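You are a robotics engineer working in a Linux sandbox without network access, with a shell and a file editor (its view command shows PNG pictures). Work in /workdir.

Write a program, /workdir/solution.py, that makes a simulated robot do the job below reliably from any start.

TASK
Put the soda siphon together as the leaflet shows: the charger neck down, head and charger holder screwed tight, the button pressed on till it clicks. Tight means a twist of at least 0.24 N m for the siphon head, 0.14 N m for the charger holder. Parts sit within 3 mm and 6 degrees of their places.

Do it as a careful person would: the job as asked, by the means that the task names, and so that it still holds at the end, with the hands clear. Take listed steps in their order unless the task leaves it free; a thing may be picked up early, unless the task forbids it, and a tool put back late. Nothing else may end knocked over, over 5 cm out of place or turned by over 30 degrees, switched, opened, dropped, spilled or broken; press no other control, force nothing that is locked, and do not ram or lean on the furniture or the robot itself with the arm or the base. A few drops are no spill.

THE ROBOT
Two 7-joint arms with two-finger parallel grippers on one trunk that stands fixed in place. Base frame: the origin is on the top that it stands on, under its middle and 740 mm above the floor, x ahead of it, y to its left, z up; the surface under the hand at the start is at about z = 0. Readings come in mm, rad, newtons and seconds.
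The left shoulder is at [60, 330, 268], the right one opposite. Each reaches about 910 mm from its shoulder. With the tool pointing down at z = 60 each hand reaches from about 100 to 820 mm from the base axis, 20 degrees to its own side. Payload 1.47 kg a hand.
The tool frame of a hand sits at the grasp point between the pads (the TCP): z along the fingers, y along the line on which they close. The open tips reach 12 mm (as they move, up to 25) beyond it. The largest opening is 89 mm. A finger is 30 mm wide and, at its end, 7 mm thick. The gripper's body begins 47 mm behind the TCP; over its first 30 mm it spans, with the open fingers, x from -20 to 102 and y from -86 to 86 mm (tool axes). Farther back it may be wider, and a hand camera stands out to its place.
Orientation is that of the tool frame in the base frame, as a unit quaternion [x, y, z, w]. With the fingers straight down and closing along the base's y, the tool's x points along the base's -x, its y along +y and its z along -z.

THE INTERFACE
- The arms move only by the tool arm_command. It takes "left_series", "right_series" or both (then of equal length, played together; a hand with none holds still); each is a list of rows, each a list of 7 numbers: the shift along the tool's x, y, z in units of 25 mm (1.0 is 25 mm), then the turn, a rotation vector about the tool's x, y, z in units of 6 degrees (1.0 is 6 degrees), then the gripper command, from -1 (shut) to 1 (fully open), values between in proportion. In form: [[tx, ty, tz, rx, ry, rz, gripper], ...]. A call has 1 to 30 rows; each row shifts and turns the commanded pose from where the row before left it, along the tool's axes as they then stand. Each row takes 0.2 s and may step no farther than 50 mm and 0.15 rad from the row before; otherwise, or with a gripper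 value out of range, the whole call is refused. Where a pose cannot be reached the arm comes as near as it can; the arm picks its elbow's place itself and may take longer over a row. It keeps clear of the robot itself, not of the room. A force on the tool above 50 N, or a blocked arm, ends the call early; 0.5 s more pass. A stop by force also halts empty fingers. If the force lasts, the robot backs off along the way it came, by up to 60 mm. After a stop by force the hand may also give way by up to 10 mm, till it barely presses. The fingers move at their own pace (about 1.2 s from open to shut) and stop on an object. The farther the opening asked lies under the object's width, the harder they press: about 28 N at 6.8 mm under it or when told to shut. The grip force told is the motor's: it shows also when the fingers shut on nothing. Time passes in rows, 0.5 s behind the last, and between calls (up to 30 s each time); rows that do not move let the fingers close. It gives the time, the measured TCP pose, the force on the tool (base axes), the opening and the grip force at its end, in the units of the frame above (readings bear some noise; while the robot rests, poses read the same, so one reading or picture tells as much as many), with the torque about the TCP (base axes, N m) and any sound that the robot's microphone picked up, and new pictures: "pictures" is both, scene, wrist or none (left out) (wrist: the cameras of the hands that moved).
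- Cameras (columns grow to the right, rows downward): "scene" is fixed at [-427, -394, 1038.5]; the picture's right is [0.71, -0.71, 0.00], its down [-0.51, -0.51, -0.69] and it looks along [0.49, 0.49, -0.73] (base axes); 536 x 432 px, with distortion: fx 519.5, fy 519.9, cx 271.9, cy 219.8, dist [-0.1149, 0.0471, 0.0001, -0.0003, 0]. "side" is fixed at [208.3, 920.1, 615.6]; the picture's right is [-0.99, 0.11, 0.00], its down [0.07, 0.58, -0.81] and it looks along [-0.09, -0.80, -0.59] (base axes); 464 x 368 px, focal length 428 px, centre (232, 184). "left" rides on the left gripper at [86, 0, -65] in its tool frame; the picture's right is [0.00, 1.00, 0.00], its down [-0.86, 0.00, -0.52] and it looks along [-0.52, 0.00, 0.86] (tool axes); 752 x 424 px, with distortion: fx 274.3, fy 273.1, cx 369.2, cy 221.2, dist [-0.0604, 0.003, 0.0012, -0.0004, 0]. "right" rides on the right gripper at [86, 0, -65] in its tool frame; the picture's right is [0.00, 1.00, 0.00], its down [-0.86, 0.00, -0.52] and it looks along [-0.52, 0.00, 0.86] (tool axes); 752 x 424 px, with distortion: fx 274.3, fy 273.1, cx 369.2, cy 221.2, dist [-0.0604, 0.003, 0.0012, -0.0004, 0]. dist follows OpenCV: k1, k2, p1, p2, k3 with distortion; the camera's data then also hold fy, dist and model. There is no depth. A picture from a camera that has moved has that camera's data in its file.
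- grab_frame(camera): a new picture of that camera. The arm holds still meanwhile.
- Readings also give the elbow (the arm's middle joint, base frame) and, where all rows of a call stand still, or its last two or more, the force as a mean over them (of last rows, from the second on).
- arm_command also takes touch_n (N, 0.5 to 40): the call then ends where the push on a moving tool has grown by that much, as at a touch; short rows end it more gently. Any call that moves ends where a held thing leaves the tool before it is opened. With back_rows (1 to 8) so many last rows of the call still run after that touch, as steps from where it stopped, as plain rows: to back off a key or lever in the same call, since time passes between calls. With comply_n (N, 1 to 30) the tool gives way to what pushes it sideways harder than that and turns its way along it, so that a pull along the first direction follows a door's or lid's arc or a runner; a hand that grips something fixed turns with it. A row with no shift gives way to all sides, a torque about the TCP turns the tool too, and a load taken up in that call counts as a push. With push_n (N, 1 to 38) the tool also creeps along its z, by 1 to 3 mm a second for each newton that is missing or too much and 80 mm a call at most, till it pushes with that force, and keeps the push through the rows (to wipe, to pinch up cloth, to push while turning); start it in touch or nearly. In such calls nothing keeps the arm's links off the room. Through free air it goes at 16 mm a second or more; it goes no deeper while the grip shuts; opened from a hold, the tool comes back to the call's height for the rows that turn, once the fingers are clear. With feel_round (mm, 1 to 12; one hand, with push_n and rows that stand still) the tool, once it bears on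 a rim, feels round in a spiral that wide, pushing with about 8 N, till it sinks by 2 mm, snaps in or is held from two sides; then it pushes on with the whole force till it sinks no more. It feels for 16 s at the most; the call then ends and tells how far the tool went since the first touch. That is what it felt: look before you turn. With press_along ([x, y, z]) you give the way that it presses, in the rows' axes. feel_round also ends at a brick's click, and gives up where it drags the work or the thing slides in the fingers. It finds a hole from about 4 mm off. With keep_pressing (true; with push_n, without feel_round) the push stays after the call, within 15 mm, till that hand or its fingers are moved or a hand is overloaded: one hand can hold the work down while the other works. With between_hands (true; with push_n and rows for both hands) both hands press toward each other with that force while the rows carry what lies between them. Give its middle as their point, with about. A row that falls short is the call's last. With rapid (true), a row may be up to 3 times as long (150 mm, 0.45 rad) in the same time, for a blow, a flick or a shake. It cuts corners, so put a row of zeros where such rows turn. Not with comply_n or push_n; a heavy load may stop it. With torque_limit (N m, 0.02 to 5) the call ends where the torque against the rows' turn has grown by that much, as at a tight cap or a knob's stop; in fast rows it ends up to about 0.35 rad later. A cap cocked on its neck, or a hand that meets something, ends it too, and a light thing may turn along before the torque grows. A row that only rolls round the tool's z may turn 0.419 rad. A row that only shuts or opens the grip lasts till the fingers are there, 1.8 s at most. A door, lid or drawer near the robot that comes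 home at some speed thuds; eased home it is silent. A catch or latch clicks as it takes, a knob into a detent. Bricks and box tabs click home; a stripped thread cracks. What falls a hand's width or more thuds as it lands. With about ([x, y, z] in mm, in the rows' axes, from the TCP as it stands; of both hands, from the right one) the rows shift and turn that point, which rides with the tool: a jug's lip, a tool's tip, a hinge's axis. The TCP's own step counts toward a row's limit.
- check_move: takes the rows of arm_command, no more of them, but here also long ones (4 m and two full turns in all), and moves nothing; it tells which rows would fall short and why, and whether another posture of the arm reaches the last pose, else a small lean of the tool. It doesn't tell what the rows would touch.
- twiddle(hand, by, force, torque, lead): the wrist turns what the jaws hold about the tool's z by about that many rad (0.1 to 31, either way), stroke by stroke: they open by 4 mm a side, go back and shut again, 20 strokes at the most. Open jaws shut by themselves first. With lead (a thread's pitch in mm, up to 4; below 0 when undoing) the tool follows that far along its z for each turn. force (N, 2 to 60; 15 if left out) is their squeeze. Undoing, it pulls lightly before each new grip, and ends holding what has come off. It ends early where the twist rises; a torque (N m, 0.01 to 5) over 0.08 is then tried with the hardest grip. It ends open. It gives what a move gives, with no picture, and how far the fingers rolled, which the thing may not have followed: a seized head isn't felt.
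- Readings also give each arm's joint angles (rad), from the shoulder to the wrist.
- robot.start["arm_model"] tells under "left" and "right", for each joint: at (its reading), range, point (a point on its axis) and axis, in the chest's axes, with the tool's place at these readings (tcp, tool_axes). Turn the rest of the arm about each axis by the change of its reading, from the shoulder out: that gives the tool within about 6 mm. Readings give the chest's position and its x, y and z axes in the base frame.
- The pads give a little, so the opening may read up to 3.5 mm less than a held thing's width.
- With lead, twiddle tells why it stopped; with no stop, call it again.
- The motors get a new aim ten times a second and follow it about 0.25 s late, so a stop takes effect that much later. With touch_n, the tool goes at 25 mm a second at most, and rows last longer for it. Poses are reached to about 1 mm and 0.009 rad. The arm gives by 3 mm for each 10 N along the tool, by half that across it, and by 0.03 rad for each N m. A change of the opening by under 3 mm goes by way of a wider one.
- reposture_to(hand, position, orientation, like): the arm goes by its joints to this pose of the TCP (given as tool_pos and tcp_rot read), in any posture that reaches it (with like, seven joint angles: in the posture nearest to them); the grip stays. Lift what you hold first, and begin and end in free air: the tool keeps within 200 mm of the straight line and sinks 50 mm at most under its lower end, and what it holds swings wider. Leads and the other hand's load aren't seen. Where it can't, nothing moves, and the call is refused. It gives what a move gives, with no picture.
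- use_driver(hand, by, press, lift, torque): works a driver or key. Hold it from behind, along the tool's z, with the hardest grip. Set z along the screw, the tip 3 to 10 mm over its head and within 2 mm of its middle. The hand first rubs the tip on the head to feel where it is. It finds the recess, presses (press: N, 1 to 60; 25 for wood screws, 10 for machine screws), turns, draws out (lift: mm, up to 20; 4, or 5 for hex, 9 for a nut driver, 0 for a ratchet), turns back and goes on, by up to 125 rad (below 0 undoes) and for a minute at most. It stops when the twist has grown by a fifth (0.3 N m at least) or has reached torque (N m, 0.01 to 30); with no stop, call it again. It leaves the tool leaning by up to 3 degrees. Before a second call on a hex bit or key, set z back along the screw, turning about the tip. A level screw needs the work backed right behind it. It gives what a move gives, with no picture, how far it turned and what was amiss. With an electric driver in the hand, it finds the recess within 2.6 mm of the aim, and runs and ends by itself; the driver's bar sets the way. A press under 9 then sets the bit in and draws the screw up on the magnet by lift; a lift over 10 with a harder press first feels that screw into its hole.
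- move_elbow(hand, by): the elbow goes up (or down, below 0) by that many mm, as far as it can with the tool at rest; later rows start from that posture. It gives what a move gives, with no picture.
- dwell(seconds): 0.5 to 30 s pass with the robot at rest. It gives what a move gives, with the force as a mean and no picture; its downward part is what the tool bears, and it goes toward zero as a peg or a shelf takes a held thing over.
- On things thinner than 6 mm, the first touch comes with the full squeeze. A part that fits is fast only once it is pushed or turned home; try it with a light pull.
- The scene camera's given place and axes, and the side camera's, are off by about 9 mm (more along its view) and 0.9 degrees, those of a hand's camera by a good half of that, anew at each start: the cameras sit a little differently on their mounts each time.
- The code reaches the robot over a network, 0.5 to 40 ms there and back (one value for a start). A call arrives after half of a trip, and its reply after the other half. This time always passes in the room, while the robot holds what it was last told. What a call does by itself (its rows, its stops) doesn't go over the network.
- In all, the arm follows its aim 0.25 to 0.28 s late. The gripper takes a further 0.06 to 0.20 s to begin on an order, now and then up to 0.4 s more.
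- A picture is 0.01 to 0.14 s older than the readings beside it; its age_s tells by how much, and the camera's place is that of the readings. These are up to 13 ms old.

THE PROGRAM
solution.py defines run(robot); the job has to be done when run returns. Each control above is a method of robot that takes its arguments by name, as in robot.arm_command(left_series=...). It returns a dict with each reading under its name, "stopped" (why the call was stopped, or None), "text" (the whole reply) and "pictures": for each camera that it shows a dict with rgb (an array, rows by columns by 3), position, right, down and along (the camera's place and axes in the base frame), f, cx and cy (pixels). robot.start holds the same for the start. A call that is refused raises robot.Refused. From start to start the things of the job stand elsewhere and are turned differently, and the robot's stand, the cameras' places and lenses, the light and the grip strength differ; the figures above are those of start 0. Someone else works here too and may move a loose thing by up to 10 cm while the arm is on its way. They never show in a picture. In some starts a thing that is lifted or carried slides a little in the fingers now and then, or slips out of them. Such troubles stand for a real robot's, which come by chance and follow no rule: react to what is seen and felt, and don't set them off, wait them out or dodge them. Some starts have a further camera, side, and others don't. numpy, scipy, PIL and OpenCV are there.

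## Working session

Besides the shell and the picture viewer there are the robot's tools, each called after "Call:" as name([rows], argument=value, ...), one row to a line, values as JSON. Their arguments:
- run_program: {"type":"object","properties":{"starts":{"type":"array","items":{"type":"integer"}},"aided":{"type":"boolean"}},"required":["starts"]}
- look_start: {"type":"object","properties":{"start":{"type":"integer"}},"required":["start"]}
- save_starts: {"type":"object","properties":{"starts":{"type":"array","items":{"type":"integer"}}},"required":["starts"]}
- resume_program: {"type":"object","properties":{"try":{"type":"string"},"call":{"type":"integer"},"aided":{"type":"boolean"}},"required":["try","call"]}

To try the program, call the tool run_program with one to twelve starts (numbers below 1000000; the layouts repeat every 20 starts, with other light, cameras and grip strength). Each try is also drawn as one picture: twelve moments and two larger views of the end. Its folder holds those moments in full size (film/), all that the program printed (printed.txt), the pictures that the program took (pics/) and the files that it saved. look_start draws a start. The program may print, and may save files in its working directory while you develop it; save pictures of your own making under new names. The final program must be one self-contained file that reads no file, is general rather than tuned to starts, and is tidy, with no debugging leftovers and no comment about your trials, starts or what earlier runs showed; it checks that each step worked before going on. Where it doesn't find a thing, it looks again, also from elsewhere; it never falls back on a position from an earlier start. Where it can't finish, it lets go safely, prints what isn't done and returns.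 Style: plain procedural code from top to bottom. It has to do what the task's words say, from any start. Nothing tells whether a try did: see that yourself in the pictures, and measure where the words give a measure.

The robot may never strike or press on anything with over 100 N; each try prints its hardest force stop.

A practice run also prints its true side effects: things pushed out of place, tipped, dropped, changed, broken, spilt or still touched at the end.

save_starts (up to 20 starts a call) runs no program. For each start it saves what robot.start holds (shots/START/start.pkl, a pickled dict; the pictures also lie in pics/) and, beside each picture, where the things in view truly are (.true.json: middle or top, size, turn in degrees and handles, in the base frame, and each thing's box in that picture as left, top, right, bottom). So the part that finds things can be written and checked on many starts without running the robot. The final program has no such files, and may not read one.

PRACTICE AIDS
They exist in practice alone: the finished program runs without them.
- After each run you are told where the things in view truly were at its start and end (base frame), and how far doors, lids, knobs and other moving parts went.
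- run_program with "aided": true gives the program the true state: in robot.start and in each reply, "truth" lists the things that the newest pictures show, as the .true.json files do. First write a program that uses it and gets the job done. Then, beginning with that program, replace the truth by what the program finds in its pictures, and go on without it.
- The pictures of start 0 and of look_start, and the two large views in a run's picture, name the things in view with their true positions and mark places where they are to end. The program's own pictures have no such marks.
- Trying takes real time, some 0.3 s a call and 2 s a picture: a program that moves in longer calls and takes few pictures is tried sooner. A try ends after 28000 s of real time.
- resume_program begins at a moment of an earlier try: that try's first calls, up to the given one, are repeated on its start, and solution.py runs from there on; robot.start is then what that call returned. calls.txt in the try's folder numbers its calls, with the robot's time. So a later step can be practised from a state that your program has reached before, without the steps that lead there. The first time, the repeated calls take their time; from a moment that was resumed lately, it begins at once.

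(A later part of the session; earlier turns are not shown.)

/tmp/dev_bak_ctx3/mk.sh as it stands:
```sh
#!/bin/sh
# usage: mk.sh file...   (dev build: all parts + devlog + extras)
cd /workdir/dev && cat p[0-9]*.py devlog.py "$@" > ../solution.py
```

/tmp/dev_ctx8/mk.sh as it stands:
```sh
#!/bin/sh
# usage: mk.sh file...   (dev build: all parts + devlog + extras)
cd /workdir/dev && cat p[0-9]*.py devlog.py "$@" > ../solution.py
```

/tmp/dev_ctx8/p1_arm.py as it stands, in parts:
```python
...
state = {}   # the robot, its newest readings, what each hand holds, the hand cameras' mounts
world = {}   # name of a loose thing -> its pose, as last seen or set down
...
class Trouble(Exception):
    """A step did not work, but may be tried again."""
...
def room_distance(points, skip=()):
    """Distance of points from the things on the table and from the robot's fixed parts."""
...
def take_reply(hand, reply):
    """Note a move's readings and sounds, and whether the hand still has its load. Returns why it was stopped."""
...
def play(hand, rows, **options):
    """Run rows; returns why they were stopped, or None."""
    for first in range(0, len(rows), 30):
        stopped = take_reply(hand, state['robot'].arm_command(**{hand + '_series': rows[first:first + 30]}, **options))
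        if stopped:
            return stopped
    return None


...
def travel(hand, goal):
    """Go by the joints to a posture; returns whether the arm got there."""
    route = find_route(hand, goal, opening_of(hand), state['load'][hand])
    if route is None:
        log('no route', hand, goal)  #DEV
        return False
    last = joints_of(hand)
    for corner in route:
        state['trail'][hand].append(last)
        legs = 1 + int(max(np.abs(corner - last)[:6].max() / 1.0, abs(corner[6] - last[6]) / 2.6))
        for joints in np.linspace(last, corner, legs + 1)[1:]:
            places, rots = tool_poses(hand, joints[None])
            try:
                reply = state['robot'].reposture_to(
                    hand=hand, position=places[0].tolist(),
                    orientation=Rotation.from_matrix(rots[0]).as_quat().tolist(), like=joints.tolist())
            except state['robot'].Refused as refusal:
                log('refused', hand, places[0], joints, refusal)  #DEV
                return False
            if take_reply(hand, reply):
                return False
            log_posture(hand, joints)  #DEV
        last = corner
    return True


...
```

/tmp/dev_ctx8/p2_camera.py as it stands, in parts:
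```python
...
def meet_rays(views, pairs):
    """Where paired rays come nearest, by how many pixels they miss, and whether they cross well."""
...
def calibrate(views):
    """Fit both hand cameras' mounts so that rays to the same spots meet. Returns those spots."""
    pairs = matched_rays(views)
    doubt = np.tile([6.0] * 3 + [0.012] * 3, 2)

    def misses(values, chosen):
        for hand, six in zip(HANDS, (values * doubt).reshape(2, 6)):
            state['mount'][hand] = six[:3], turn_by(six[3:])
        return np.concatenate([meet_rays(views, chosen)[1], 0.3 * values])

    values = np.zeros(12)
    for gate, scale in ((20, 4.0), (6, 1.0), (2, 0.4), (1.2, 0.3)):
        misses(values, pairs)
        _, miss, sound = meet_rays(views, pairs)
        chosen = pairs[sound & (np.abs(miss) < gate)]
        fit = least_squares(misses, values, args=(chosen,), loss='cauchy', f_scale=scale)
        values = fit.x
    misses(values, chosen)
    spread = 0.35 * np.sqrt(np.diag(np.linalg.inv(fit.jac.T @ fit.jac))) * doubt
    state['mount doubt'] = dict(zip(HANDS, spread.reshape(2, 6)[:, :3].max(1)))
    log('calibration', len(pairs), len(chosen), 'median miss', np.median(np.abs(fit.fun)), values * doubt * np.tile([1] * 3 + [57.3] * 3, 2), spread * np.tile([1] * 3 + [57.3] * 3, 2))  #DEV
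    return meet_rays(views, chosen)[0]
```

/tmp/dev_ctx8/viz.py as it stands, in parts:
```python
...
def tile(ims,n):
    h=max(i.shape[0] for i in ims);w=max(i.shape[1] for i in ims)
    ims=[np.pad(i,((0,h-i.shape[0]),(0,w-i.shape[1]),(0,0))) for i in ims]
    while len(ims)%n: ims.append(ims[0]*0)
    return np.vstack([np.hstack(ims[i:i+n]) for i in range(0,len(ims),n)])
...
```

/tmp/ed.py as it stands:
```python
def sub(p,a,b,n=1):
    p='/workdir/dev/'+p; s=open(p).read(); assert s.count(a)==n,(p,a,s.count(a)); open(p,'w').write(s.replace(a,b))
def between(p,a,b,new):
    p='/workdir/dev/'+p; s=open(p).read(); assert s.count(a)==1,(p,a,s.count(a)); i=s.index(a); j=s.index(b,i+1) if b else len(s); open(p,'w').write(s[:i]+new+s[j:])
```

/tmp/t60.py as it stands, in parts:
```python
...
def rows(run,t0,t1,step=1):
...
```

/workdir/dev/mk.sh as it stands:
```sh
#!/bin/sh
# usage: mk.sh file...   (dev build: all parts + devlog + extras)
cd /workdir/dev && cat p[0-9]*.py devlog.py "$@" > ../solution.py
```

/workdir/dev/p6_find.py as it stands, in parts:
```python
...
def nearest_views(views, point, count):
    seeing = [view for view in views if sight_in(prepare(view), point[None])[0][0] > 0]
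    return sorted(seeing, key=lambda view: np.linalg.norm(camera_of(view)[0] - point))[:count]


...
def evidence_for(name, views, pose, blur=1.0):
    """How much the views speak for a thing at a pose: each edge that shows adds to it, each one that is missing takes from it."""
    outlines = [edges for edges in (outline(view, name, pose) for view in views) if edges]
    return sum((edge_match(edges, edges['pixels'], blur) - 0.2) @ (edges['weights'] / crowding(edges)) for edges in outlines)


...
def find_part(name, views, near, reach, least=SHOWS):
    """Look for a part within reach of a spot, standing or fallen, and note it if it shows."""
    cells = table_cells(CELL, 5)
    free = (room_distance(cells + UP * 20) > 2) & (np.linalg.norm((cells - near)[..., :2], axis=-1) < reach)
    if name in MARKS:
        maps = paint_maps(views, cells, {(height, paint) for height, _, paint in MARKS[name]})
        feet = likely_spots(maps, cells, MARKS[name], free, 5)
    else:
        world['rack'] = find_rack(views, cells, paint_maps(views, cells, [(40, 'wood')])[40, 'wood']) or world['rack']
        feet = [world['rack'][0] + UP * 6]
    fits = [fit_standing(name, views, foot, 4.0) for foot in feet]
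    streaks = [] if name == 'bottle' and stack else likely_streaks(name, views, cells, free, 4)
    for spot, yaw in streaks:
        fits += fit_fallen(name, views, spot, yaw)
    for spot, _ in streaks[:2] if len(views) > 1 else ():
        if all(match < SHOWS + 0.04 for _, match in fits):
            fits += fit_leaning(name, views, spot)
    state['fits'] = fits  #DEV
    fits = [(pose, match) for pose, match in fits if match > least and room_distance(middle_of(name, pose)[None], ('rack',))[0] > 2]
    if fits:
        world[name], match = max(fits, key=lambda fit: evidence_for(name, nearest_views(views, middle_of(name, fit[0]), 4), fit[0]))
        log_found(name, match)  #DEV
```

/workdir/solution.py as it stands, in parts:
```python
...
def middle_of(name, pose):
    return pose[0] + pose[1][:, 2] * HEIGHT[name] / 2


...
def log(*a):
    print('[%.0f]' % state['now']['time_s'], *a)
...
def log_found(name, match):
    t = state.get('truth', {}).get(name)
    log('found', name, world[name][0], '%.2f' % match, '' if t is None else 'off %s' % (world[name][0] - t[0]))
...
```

```bash
cd /workdir; cat > /tmp/e71.py <<'EOF'
exec(open('/tmp/ed.py').read())
sub('p2_camera.py', """        fit = least_squares(misses, values, args=(chosen,), loss='cauchy', f_scale=scale)
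        values = fit.x
""", """        values = least_squares(misses, values, args=(chosen,), loss='cauchy', f_scale=scale).x
""")
between('p2_camera.py', "    spread = 0.35 *", "    return meet_rays(views, chosen)[0]", """    log('calibration', len(pairs), len(chosen), values * doubt * np.tile([1] * 3 + [57.3] * 3, 2))  #DEV
""")
sub('p6_find.py', """        world[name], match = max(fits, key=lambda fit: evidence_for(name, nearest_views(views, middle_of(name, fit[0]), 4), fit[0]))
        log_found(name, match)  #DEV
""", """        world[name] = max(poses, key=lambda pose: evidence_for(name, nearest_views(views, middle_of(name, pose), 4), pose))
        log_found(name, max(m for p, m in fits if p is world[name]))  #DEV
""")
sub('p6_find.py', """    fits = [(pose, match) for pose, match in fits if match > least and room_distance(middle_of(name, pose)[None], ('rack',))[0] > 2]
    if fits:
""", """    poses = [pose for pose, match in fits if match > least and room_distance(middle_of(name, pose)[None], ('rack',))[0] > 2]
    if poses:
""")
sub('p1_arm.py', """            except state['robot'].Refused as refusal:
                log('refused', hand, places[0], joints, refusal)  #DEV
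""", """            except state['robot'].Refused:
                log('refused', hand, places[0], joints)  #DEV
""")
sub('p1_arm.py', """        stopped = take_reply(hand, state['robot'].arm_command(**{hand + '_series': rows[first:first + 30]}, **options))
        if stopped:
""", """        try:
            reply = state['robot'].arm_command(**{hand + '_series': rows[first:first + 30]}, **options)
        except state['robot'].Refused as refusal:
            raise Trouble(f'a move of the {hand} hand was refused') from refusal
        if stopped := take_reply(hand, reply):
""")
EOF
python /tmp/e71.py
cat > dev/mkfinal.sh <<'EOF'
#!/bin/sh
cd /workdir/dev && cat p[0-9]*.py | grep -v '#DEV$' > ../solution.py
EOF
sh dev/mkfinal.sh; python /tmp/undef.py solution.py; python -m pyflakes solution.py; wc solution.py; grep -n 'log\|DEV' solution.py; awk 'length>140' solution.py; cat /tmp/undef.py
```

```text
unused: ['run']
  2246  14716 112023 solution.py
788:    logs = cv2.GaussianBlur(np.log(view['rgb'].astype(np.float32) + 12), (0, 0), 1.5)
789:    yellow = logs @ np.array([0.5, 0.5, -1.0], np.float32)
795:    inside = sample(logs, pixels + 4 * inward)
971:# from logarithms of red, green and blue to lightness, redness and yellowness
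974:PAINT_TINTS = np.log(np.array(list(PAINTS.values())) + DARK) @ TINTS.T
978:    return cv2.transform(np.log(cv2.GaussianBlur(view['rgb'].astype(np.float32), (0, 0), blur) + DARK), TINTS)
    'head': [((0, 0, 0), 48, 25.5), ((0, 0, 48), 22, 13.5), ((41, 0, 25), 21, 11), ((41, 0, 46), 9, 5), ((61, 0, 26), 13, 8), ((74, 0, 13), 22, 9)],
            ways.append(best_way(hand, [path], min(opening_of(hand) + PLAY, WIDEST), (), waiting_posture(other_hand(hand), 0.0), (name, grip)))
                  'width': dict.fromkeys(HANDS, WIDEST), 'load': dict.fromkeys(HANDS), 'last seen': {}, 'tried': [], 'tight': [], 'misses': 0,
import ast,builtins,sys,symtable
src=open(sys.argv[1]).read(); t=symtable.symtable(src,'s','exec')
g={s.get_name() for s in t.get_symbols() if s.is_assigned() or s.is_imported() or s.is_namespace()}
used=set()
def walk(x):
    for s in x.get_symbols():
        if s.is_referenced() and (s.is_global() or x is t):
            used.add(s.get_name())
            if s.get_name() not in g and not hasattr(builtins,s.get_name()): print('undefined',s.get_name(),'in',x.get_name())
    for c in x.get_children(): walk(c)
walk(t); print('unused:',sorted(g-used))
python3.13: No module named pyflakes
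```

```bash
cd /workdir; timeout 560 python /tmp/t54.py 6 10 19 2>&1 | tail -40; ls runs | tail -20
```

```text
== layout 6 site [ 231.39 -224.77    0.  ] 20s
   bottle l r18 lean -0.25 1/3.4/0s 4/2.3/1s 2s
   level tube l r29 lean -0.50 3/3.3/1s 3/3.0/1s 3s
   riser tube l r25 lean 0.80 2/2.9/1s 2/3.2/1s 4s
   gasket r r32 lean 0.25 1/2.1/0s 1/2.5/0s 2/2.4/1s 2s
   head r r26 lean 0.25 screw r r20 hold 3/3.9/2s 3/3.8/1s 1/0.9/0s 4/5.0/2s 7s
   button l r28 lean -0.50 1/0.9/0s 3/5.1/1s 3/3.8/2s 5s
   charger r r36 lean -0.00 3/2.9/1s 1/2.7/0s 2/3.0/1s 3s
   holder r r36 lean -0.00 screw r r20 hold 2/2.1/1s 2/2.1/1s 1/0.2/0s 3/5.0/1s 4s
== layout 10 site [347.6   -9.47   0.  ] 12s
   bottle l r36 lean -0.00 1/2.7/0s 2/0.8/0s 1s
   level tube l r36 lean -0.00 2/0.4/1s 2/0.5/0s 1s
   riser tube r r35 lean -0.00 1/2.0/0s 1/2.8/0s 2/0.9/1s 1s
   gasket l r27 lean 0.25 1/2.0/0s 2/3.0/1s 1/1.0/0s 2s
   head l r36 lean -0.00 screw r r26 hold 1/1.3/0s 1/1.4/0s 1/2.0/0s 1/2.5/0s 5/5.1/9s 11s
   button l r32 lean 0.25 NONE 0s 5/5.3/3s 1/2.3/0s 2/2.8/1s 1/1.5/0s 5s
   charger r r18 lean 0.25 1/2.0/0s 2/3.4/1s 2/1.3/0s 2s
   holder r r22 lean 0.50 screw r r26 hold 1/2.4/0s 1/2.7/0s 1/1.3/0s 5/5.3/2s 4s
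== layout 19 site [286.97 171.2    0.  ] 18s
   bottle l r26 lean 0.50 1/2.6/0s 1/1.2/0s 2s
   level tube l r22 lean -0.00 1/1.9/0s 1/1.4/0s 1s
   riser tube l r35 lean -0.00 1/1.0/0s 1/1.5/0s 1s
   gasket r r36 lean -0.00 1/1.8/0s 3/2.0/0s 2/2.2/0s 1s
   head l r36 lean -0.00 screw r r27 hold 1/2.0/0s 2/2.6/1s 2/1.1/0s 1/1.9/0s 1/2.3/0s 2/1.8/1s 3s
   button r r36 lean -0.00 2/1.8/1s 2/1.2/0s 2/0.5/0s 2s
   charger l r36 lean -0.00 1/1.9/0s 1/1.5/0s 2/1.1/1s 1s
   holder l r29 lean -0.00 screw r r27 hold 3/2.7/1s 4/3.2/2s 1/1.8/0s 1/1.7/0s 1/1.6/0s 4s
030_start37
030_start38
031_start22
031_start28
031_start30
031_start36
031_start37
031_start38
032_start30
033_start28
034_start28
035_start20
035_start22
035_start24
035_start26
035_start28
035_start30
035_start33
035_start38
036_start26
```

```bash
cd /workdir; cat > dev/x_quiet.py <<'EOF'

_finish = finish
def finish():
    _finish()
    print('\n' * 3000)
EOF
sh dev/mk.sh x_quiet.py; python /tmp/undef.py solution.py; df -h /workdir | tail -1; du -sh runs; free -m
```

```text
unused: ['begin0', 'dump', 'run', 'show', 'time']
/dev/vda        252G  7.4G   74G  10% /
5.8G	runs
               total        used        free      shared  buff/cache   available
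Mem:            3987         410        3462          13         361        3576
Swap:              0           0           0
```

Call:
run_program(starts=[40,41,42,43,44,45,46,47], aided=false)

```text
start 40: the program ran to its end; ended at 183 s after 88 calls; force stops 0; side effects: none; picture: runs/037_start40/film.png
truly, at the start (base frame, mm): siphon bottle middle [349.0, 228.0, 70.0], turned -102.0 degrees; level tube middle [99.0, 508.0, 21.0], turned 43.0 degrees; riser tube middle [205.0, 430.0, 74.0], turned -88.0 degrees; gasket ring middle [154.0, -135.0, 4.0], turned 97.0 degrees; gas charger middle [225.0, 93.0, 32.0], turned 134.0 degrees; siphon head middle [124.0, 40.0, 35.0], turned -14.0 degrees; push button middle [242.0, 266.0, 8.0], turned -56.0 degrees; charger holder middle [221.0, -6.0, 36.0], turned -15.0 degrees; soda siphon leaflet middle [513.0, 91.0, 133.0], turned -94.0 degrees; tube holder middle [205.0, 430.0, 38.0], turned -88.0 degrees
truly, at the end (base frame, mm): siphon bottle middle [349.0, 228.0, 70.0], turned -102.0 degrees; level tube middle [99.0, 508.0, 21.0], turned 43.0 degrees; riser tube middle [205.0, 430.0, 74.0], turned -88.0 degrees; gasket ring middle [154.0, -135.0, 4.0], turned 97.0 degrees; gas charger middle [225.0, 93.0, 32.0], turned 134.0 degrees; siphon head middle [124.0, 40.0, 35.0], turned -14.0 degrees; push button middle [242.0, 266.0, 8.0], turned -56.0 degrees; charger holder middle [221.0, -6.0, 36.0], turned -15.0 degrees; tube holder middle [205.0, 430.0, 38.0], turned -88.0 degrees

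start 41: the program ran to its end; ended at 751 s after 426 calls; force stops 0; side effects: none; picture: runs/037_start41/film.png
truly, at the start (base frame, mm): siphon bottle middle [222.0, -381.0, 70.0], turned -95.0 degrees; level tube middle [179.0, 280.0, 21.0], turned -108.0 degrees; riser tube middle [114.0, 131.0, 74.0], turned -85.0 degrees; gasket ring middle [177.0, -507.0, 4.0], turned 84.0 degrees; gas charger middle [252.0, 239.0, 32.0], turned 33.0 degrees; siphon head middle [383.0, -376.0, 35.0], turned 27.0 degrees; push button middle [164.0, -142.0, 8.0], turned 124.0 degrees; charger holder middle [224.0, -190.0, 36.0], turned -172.0 degrees; soda siphon leaflet middle [519.0, -11.0, 133.0], turned -88.0 degrees
truly, at the end (base frame, mm): siphon bottle middle [224.0, -380.0, 70.0], turned -58.0 degrees; level tube middle [224.0, -381.0, 129.0], turned -70.0 degrees; riser tube middle [223.0, -380.0, 97.0], turned -6.0 degrees; gasket ring middle [224.0, -380.0, 156.0], turned 165.0 degrees; gas charger middle [224.0, -380.0, 206.0], turned 87.0 degrees; siphon head middle [212.0, -405.0, 163.0], turned -116.0 degrees; push button middle [206.0, -417.0, 182.0], turned -43.0 degrees; charger holder middle [224.0, -380.0, 210.0], turned 122.0 degrees

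start 42: the program ran to its end; ended at 507 s after 263 calls; force stops 0; side effects: siphon head on the floor; picture: runs/037_start42/film.png
truly, at the start (base frame, mm): siphon bottle middle [228.0, 177.0, 70.0], turned -151.0 degrees; level tube middle [172.0, 333.0, 21.0], turned -21.0 degrees; riser tube middle [374.0, 468.0, 74.0], turned -155.0 degrees; gasket ring middle [91.0, 88.0, 4.0], turned 73.0 degrees; gas charger middle [444.0, 305.0, 32.0], turned -38.0 degrees; siphon head middle [-111.0, -77.0, 35.0], turned -78.0 degrees; push button middle [135.0, 219.0, 8.0], turned 85.0 degrees; charger holder middle [-121.0, 245.0, 36.0], turned 143.0 degrees; soda siphon leaflet middle [467.0, 40.0, 133.0], turned -147.0 degrees; tube holder middle [374.0, 468.0, 38.0], turned -155.0 degrees
truly, at the end (base frame, mm): siphon bottle middle [228.0, 177.0, 70.0], turned -151.0 degrees; level tube middle [227.0, 178.0, 129.0], turned -61.0 degrees; riser tube middle [229.0, 179.0, 97.0], turned 68.0 degrees; gasket ring middle [229.0, 178.0, 156.0], turned 134.0 degrees; gas charger middle [444.0, 305.0, 32.0], turned -38.0 degrees; siphon head middle [-638.0, -1339.0, -705.0], turned -117.0 degrees; push button middle [135.0, 219.0, 8.0], turned 85.0 degrees; charger holder middle [-121.0, 245.0, 36.0], turned 143.0 degrees; tube holder middle [374.0, 467.0, 38.0], turned -155.0 degrees

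start 43: the program ran to its end; ended at 839 s after 482 calls; force stops 0; side effects: none; picture: runs/037_start43/film.png
truly, at the start (base frame, mm): siphon bottle middle [283.0, -324.0, 70.0], turned -170.0 degrees; level tube middle [147.0, -112.0, 21.0], turned 42.0 degrees; riser tube middle [187.0, 161.0, 74.0], turned -92.0 degrees; gasket ring middle [233.0, -230.0, 4.0], turned 110.0 degrees; gas charger middle [11.0, 122.0, 32.0], turned -91.0 degrees; siphon head middle [178.0, -361.0, 35.0], turned -75.0 degrees; push button middle [264.0, -126.0, 8.0], turned 26.0 degrees; charger holder middle [95.0, -513.0, 36.0], turned -93.0 degrees; soda siphon leaflet middle [518.0, -237.0, 133.0], turned -69.0 degrees; tube holder middle [187.0, 161.0, 38.0], turned -92.0 degrees
truly, at the end (base frame, mm): siphon bottle middle [356.0, 110.0, 70.0], turned -141.0 degrees; level tube middle [356.0, 110.0, 129.0], turned 29.0 degrees; riser tube middle [355.0, 110.0, 97.0], turned -23.0 degrees; gasket ring middle [355.0, 110.0, 156.0], turned 61.0 degrees; gas charger middle [356.0, 110.0, 206.0], turned 102.0 degrees; siphon head middle [331.0, 122.0, 163.0], turned 154.0 degrees; push button middle [319.0, 128.0, 182.0], turned 180.0 degrees; charger holder middle [356.0, 110.0, 210.0], turned 26.0 degrees

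start 44: the program ran to its end; ended at 922 s after 501 calls; force stops 0; side effects: none; picture: runs/037_start44/film.png
truly, at the start (base frame, mm): siphon bottle middle [157.0, 119.0, 70.0], turned 24.0 degrees; level tube middle [192.0, 319.0, 21.0], turned -85.0 degrees; riser tube middle [315.0, 558.0, 74.0], turned -72.0 degrees; gasket ring middle [189.0, -246.0, 4.0], turned -137.0 degrees; gas charger middle [86.0, 523.0, 32.0], turned 153.0 degrees; siphon head middle [275.0, 332.0, 35.0], turned 82.0 degrees; push button middle [360.0, 108.0, 8.0], turned -136.0 degrees; charger holder middle [335.0, -120.0, 36.0], turned 110.0 degrees; soda siphon leaflet middle [561.0, 197.0, 133.0], turned -109.0 degrees; tube holder middle [315.0, 558.0, 38.0], turned -72.0 degrees
truly, at the end (base frame, mm): siphon bottle middle [161.0, 110.0, 70.0], turned 109.0 degrees; level tube middle [162.0, 111.0, 129.0], turned -20.0 degrees; riser tube middle [161.0, 111.0, 97.0], turned -7.0 degrees; gas charger middle [162.0, 110.0, 206.0], turned -1.0 degrees; siphon head middle [136.0, 100.0, 163.0], turned -158.0 degrees; push button middle [124.0, 95.0, 182.0], turned 70.0 degrees; charger holder middle [161.0, 110.0, 210.0], turned -178.0 degrees; tube holder middle [315.0, 558.0, 38.0], turned -72.0 degrees

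start 45: the program ran to its end; ended at 843 s after 495 calls; force stops 0; side effects: none; picture: runs/037_start45/film.png
truly, at the start (base frame, mm): siphon bottle middle [287.0, -189.0, 70.0], turned -56.0 degrees; level tube middle [248.0, -106.0, 21.0], turned -43.0 degrees; riser tube middle [174.0, 153.0, 74.0], turned -118.0 degrees; gasket ring middle [307.0, -485.0, 4.0], turned -83.0 degrees; gas charger middle [118.0, -116.0, 32.0], turned 2.0 degrees; siphon head middle [203.0, -440.0, 35.0], turned 33.0 degrees; push button middle [193.0, -254.0, 8.0], turned 3.0 degrees; charger holder middle [177.0, -314.0, 36.0], turned -52.0 degrees; soda siphon leaflet middle [536.0, -245.0, 133.0], turned -100.0 degrees; tube holder middle [174.0, 153.0, 38.0], turned -118.0 degrees
truly, at the end (base frame, mm): siphon bottle middle [294.0, -193.0, 70.0], turned 85.0 degrees; level tube middle [294.0, -193.0, 129.0], turned 42.0 degrees; riser tube middle [293.0, -193.0, 97.0], turned -57.0 degrees; gasket ring middle [294.0, -193.0, 156.0], turned 138.0 degrees; gas charger middle [295.0, -194.0, 206.0], turned -44.0 degrees; siphon head middle [293.0, -221.0, 163.0], turned -92.0 degrees; push button middle [293.0, -234.0, 182.0], turned 140.0 degrees; charger holder middle [294.0, -193.0, 210.0], turned 106.0 degrees

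start 46: the program ran to its end; ended at 184 s after 96 calls; force stops 0; side effects: none; picture: runs/037_start46/film.png
truly, at the start (base frame, mm): siphon bottle middle [23.0, 200.0, 70.0], turned -179.0 degrees; level tube middle [416.0, 676.0, 21.0], turned 11.0 degrees; riser tube middle [479.0, 470.0, 74.0], turned -150.0 degrees; gasket ring middle [239.0, 323.0, 4.0], turned 87.0 degrees; gas charger middle [334.0, 295.0, 32.0], turned 118.0 degrees; siphon head middle [1.0, -154.0, 35.0], turned -33.0 degrees; push button middle [328.0, 496.0, 8.0], turned 144.0 degrees; charger holder middle [106.0, 110.0, 36.0], turned -170.0 degrees; soda siphon leaflet middle [419.0, 96.0, 133.0], turned -125.0 degrees; tube holder middle [479.0, 470.0, 38.0], turned -150.0 degrees
truly, at the end (base frame, mm): siphon bottle middle [23.0, 200.0, 70.0], turned -179.0 degrees; level tube middle [416.0, 676.0, 21.0], turned 11.0 degrees; riser tube middle [479.0, 470.0, 74.0], turned -150.0 degrees; gasket ring middle [239.0, 323.0, 4.0], turned 87.0 degrees; gas charger middle [334.0, 295.0, 32.0], turned 118.0 degrees; siphon head middle [1.0, -154.0, 35.0], turned -33.0 degrees; push button middle [328.0, 496.0, 8.0], turned 144.0 degrees; charger holder middle [106.0, 110.0, 36.0], turned -170.0 degrees

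start 47: the program ran to its end; ended at 818 s after 475 calls; force stops 0; side effects: none; picture: runs/037_start47/film.png
truly, at the start (base frame, mm): siphon bottle middle [165.0, -130.0, 70.0], turned 137.0 degrees; level tube middle [269.0, -97.0, 21.0], turned 78.0 degrees; riser tube middle [197.0, 96.0, 74.0], turned -85.0 degrees; gasket ring middle [304.0, -600.0, 4.0], turned 104.0 degrees; gas charger middle [414.0, 10.0, 32.0], turned -60.0 degrees; siphon head middle [301.0, -260.0, 35.0], turned -114.0 degrees; push button middle [176.0, -598.0, 8.0], turned -55.0 degrees; charger holder middle [207.0, -330.0, 36.0], turned 57.0 degrees; tube holder middle [197.0, 96.0, 38.0], turned -85.0 degrees; soda siphon leaflet middle [493.0, -284.0, 133.0], turned -88.0 degrees
truly, at the end (base frame, mm): siphon bottle middle [166.0, -124.0, 70.0], turned -41.0 degrees; level tube middle [167.0, -125.0, 129.0], turned -78.0 degrees; riser tube middle [167.0, -125.0, 97.0], turned -123.0 degrees; gasket ring middle [167.0, -125.0, 156.0], turned -94.0 degrees; gas charger middle [166.0, -124.0, 206.0], turned -21.0 degrees; siphon head middle [147.0, -144.0, 163.0], turned -133.0 degrees; push button middle [138.0, -154.0, 182.0], turned 63.0 degrees; charger holder middle [166.0, -124.0, 210.0], turned 101.0 degrees
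```

```bash
cd /workdir; for s in 40 46; do echo == $s; grep -v '^$' runs/037_start$s/printed.txt | cut -c1-220; done; echo == 42; grep -v '^$' runs/037_start42/printed.txt | cut -c1-250 | tail -40
```

```text
== 40
[65] calibration 3108 1381 [-1.23  2.    3.55 -0.23  0.52  0.23 -3.35  0.08 12.4  -0.39  0.07  0.41]
[65] leaflet 975 [-0.57 -8.12  0.  ] 0.7013713515161609
[65] rack 965 [ 2.05 -3.63  0.  ] 0.6663442391179605
[65] found bottle [348.74 227.59   0.  ] 0.71 
[65] found head [97.64 47.49  0.  ] 0.57 
[65] found gasket [ 154.71 -134.73    0.  ] 0.73 
[65] found charger [225.01  93.66   0.  ] 0.73 
[65] found button [240.77 266.25   0.  ] 0.70 
[65] found holder [220.78  -5.21   0.  ] 0.59 
[65] found riser tube [204.56 429.54   6.  ] 0.63 
[122] calibration 5620 1759 [-1.65  2.32  3.18 -0.21  0.57  0.24 -2.8  -0.39 12.17 -0.45  0.05  0.45]
[173] calibration 5313 1668 [-2.32  3.55  2.42 -0.11  0.63  0.23 -2.66  0.02 10.75 -0.46  0.04  0.43]
Stopped, because not found: level tube. Not done: level tube, riser tube, gasket, head, button, charger, holder.
== 46
[69] calibration 3615 1612 [-5.81  1.61  2.67 -0.16  0.69 -0.12  0.09  0.85  3.99 -0.18  0.06 -0.17]
[69] leaflet 1064 [-4.09 -4.04  0.  ] 0.7513962790200045
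[69] rack 967 [2.96 1.03 0.  ] 0.6485665955022685
[69] found bottle [ 23.64 200.28   0.  ] 0.66 
[69] found head [ -21.25 -138.64    0.  ] 0.60 
[69] found gasket [239.88 322.74   0.  ] 0.75 
[69] found charger [334.84 294.8    0.  ] 0.68 
[69] found button [327.58 495.88   0.  ] 0.75 
[69] found holder [106.41 110.53   0.  ] 0.58 
[69] found riser tube [479.14 470.41   6.  ] 0.67 
[98]   POSTURE differs [ 0.01 -0.    0.    1.75 -0.37  1.43  1.68] [-0.35 -0.    0.35  1.75 -0.36  1.43  1.68]
[132] calibration 8685 4121 [-5.65  2.42  2.57 -0.1   0.65 -0.1   0.37  1.37  3.84 -0.13  0.05 -0.1 ]
[184] calibration 9409 4595 [-5.62  3.13  1.87 -0.04  0.63 -0.13  0.42  1.9   3.55 -0.1   0.03 -0.14]
Stopped, because not found: level tube. Not done: level tube, riser tube, gasket, head, button, charger, holder.
== 42
[129]   seated level tube [227.49 177.52 106.73] 0.75  
The level tube is in place.
[129] plan_fetching riser tube left rating 35 [-0.41 -0.46  0.    2.32  0.    1.29 -0.07] tool z [ 0.  0. -1.]
[135]   look riser tube [374.38 467.32   6.  ] 0.80  
[141]   shut on riser tube 12.0 23.2 [0.4 2.2 1.3]
[144] plan_placing riser tube left rating 33 [ 0.73 -0.88 -0.02  2.46 -0.02  1.57 -1.38] tool z [-0.  0. -1.]
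[148]   look bottle [227.14 176.56   0.  ] 0.71  
[148]   load riser tube slid [-2.07 -0.45  0.28] swung -0.9 0.39  | before 
[160]   call left [228.3 179.9 177.5] F [ 1.1  1.1 -0.3] Tz 0.07 w 12.0 22.7 stopped in row 3 (left hand): the force on the tool changed by as much as was asked; the c 
[160]   lowered riser tube short -0.2 aside [0.54 2.42] [ 1.1  1.1 -0.3] 
[166]   look bottle [226.94 176.89   0.  ] 0.69  
[166]   seated riser tube [226.73 177.6   33.89] 0.51  
[166] plan_looking left rating 36 [ 0.27 -1.    0.27  2.7   0.23  1.44 -1.35] tool z [ 0.  0. -1.]
[169]   look bottle [227.25 176.91   0.  ] 0.63  
[172]   seated riser tube [228.1  179.36  27.72] 0.55  
The riser tube is in place.
[172] plan_fetching gasket right rating 31 [1.5  0.05 0.   2.41 0.   0.69 1.15] tool z [ 0.  0. -1.]
[184]   look gasket [90.75 88.39  0.  ] 0.80  
[189]   shut on gasket 31.5 22.9 [-0.3 -0.4  0.3]
[192] plan_placing gasket right rating 36 [ 1.24  0.06 -0.01  2.    0.    1.09 -0.16] tool z [-0.  0. -1.]
[197]   look bottle [228.25 177.86   0.  ] 0.72  
[197]   load gasket slid [-0.27  0.57 -0.93] swung -0.5 0.81  | before 
[203]   call right [228.8 177.4 179.6] F [0.3 0.1 1. ] Tz -0.02 w 31.5 22.8 stopped in row 6 (right hand): the force on the tool changed by as much as was asked; the  
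[203]   lowered gasket short 0.6 aside [ 0.94 -0.13] [0.3 0.1 1. ] 
[207]   look bottle [229.26 178.05   0.  ] 0.63  
[207]   seated gasket [229.68 178.42 153.38] 0.77  
The gasket is in place.
[207] plan_fetching head right rating 25 [ 2.29 -0.47  0.23  2.83 -0.21  0.74 -1.58] tool z [ 0.11  0.22 -0.97]
[218]   look head [-115.84  -47.97    0.  ] 0.73  
[225]   shut on head 26.5 22.1 [ 0.  -0.7  0.6]
[229] plan_placing head right rating 32 [ 1.19  0.25 -0.01  1.61  0.24  1.38  1.14] tool z [-0.25  0.   -0.97]
[234]   call right [  -3.6 -123.9  364.5] F [ 0.5 -0.1  0.4] Tz 0.0 w 0.0 13.3  ['heard: thud']
Trouble: the head left the fingers.
[234] ^
[235]   call right [  -4.3 -123.7  363.6] F [0. 0. 0.] Tz 0.01 w 44.8 0.1  ['heard: thud, thud, thud']
[253]   POSTURE differs [ 1.79  0.05  0.    1.59  0.03  1.39 -1.05] [ 1.49  0.04  0.31  1.59  0.02  1.39 -1.04]
[277] found head [ 49.1   23.81 100.27] 0.39 
Trouble: the arms found no way there.
[277] ^
Stopped, because the head is nowhere to be seen. Not done: head, button, charger, holder.
```

```bash
cd /workdir; for s in 41 43 44 45 47; do echo == $s; grep -v '^$' runs/037_start$s/printed.txt | grep 'Trouble\|screwed\|Stopped\|assembled\|binds\|found\|leaflet\|rack' | cut -c1-150; done
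```

```text
== 41
[54] leaflet 865 [-1.25 -0.61 -0.  ] 0.714200488233957
[54] rack 999 [-1.46  1.4   0.  ] 0.6100277666080725
[54] found bottle [ 221.01 -380.56    0.  ] 0.70 
[54] found head [ 357.88 -387.68    0.  ] 0.64 
[54] found gasket [ 176.64 -506.49    0.  ] 0.68 
[54] found charger [251.31 240.21   0.  ] 0.71 
[54] found button [ 162.67 -140.71    0.  ] 0.73 
[54] found holder [ 223.05 -189.59    0.  ] 0.59 
[54] found level tube [178.17 280.81   0.  ] 0.59 
[54] found riser tube [112.89 131.71   6.  ] 0.54 
The head is screwed on with 0.38 N m.
The holder is screwed on with 0.23 N m.
The siphon is assembled.
== 43
[61] leaflet 901 [ 1.   -3.05  0.  ] 0.6200360221915339
[61] rack 994 [1.89 1.85 0.  ] 0.6745626929030337
[61] found bottle [ 282.33 -322.97    0.  ] 0.66 
[61] found head [ 169.94 -333.71    0.  ] 0.61 
[61] found gasket [ 232.61 -229.8     0.  ] 0.74 
[61] found charger [ 10.37 121.93   0.  ] 0.69 
[61] found button [ 263.38 -125.51    0.  ] 0.76 
[61] found holder [  94.   -512.06    0.  ] 0.67 
[61] found level tube [ 145.93 -111.49    0.  ] 0.55 
[61] found riser tube [186.35 162.22   6.  ] 0.55 
Trouble: the fingers missed the level tube.
[145] found level tube [233.59 -80.42   0.  ] 0.72 
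Trouble: the level tube is not where it was.
The head is screwed on with 0.40 N m.
The holder is screwed on with 0.23 N m.
The siphon is assembled.
== 44
[64] leaflet 586 [0.03 0.75 0.  ] 0.6844745732195696
[64] rack 1078 [4.33 2.95 0.  ] 0.6649097812965367
[64] found bottle [156.86 118.81   0.  ] 0.73 
[64] found head [271.3  304.42   0.  ] 0.68 
[64] found gasket [ 189.14 -246.72    0.  ] 0.74 
[64] found charger [ 85.55 522.34   0.  ] 0.75 
[64] found button [359.36 107.59   0.  ] 0.77 
[64] found holder [ 335.3  -120.91    0.  ] 0.62 
[64] found level tube [191.41 319.23   0.  ] 0.60 
[64] found riser tube [314.4  556.93   6.  ] 0.69 
Trouble: the head left the fingers.
[339] found head [291.73 284.65   0.  ] 0.71 
The head is screwed on with 0.39 N m.
The holder is screwed on with 0.24 N m.
The siphon is assembled.
== 45
[48] leaflet 718 [-1.51 -4.81  0.  ] 0.5918785258300765
[48] rack 972 [-1.44  1.91  0.  ] 0.6913061894629206
[48] found bottle [ 286.67 -188.58    0.  ] 0.70 
[48] found head [ 180.93 -454.1     0.  ] 0.61 
[48] found gasket [ 307.08 -483.16    0.  ] 0.66 
[48] found charger [ 118.14 -115.7     0.  ] 0.72 
[48] found button [ 193.45 -252.73    0.  ] 0.69 
[48] found holder [ 176.94 -313.17    0.  ] 0.62 
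[48] found level tube [ 248.16 -105.3     0.  ] 0.61 
[48] found riser tube [173.9  153.46   6.  ] 0.58 
The head is screwed on with 0.37 N m.
The holder is screwed on with 0.22 N m.
The siphon is assembled.
== 47
[51] leaflet 873 [-0.41 -7.17  0.  ] 0.7070944271711145
[51] rack 879 [0.88 1.2  0.  ] 0.6470271478808262
[51] found bottle [ 165.09 -130.75    0.  ] 0.68 
[51] found head [ 311.85 -235.58    0.  ] 0.64 
[51] found gasket [ 303.89 -600.32    0.  ] 0.75 
[51] found charger [414.03  10.3    0.  ] 0.72 
[51] found button [ 176.25 -597.76    0.  ] 0.76 
[51] found holder [ 206.74 -330.05    0.  ] 0.64 
[51] found level tube [268.28 -97.1    0.  ] 0.61 
[51] found riser tube [196.21  95.92   6.  ] 0.71 
Trouble: the fingers missed the level tube.
[106] found level tube [352.75 -61.16   0.  ] 0.57 
Trouble: the level tube is not where it was.
The head is screwed on with 0.37 N m.
The holder is screwed on with 0.24 N m.
The siphon is assembled.
```

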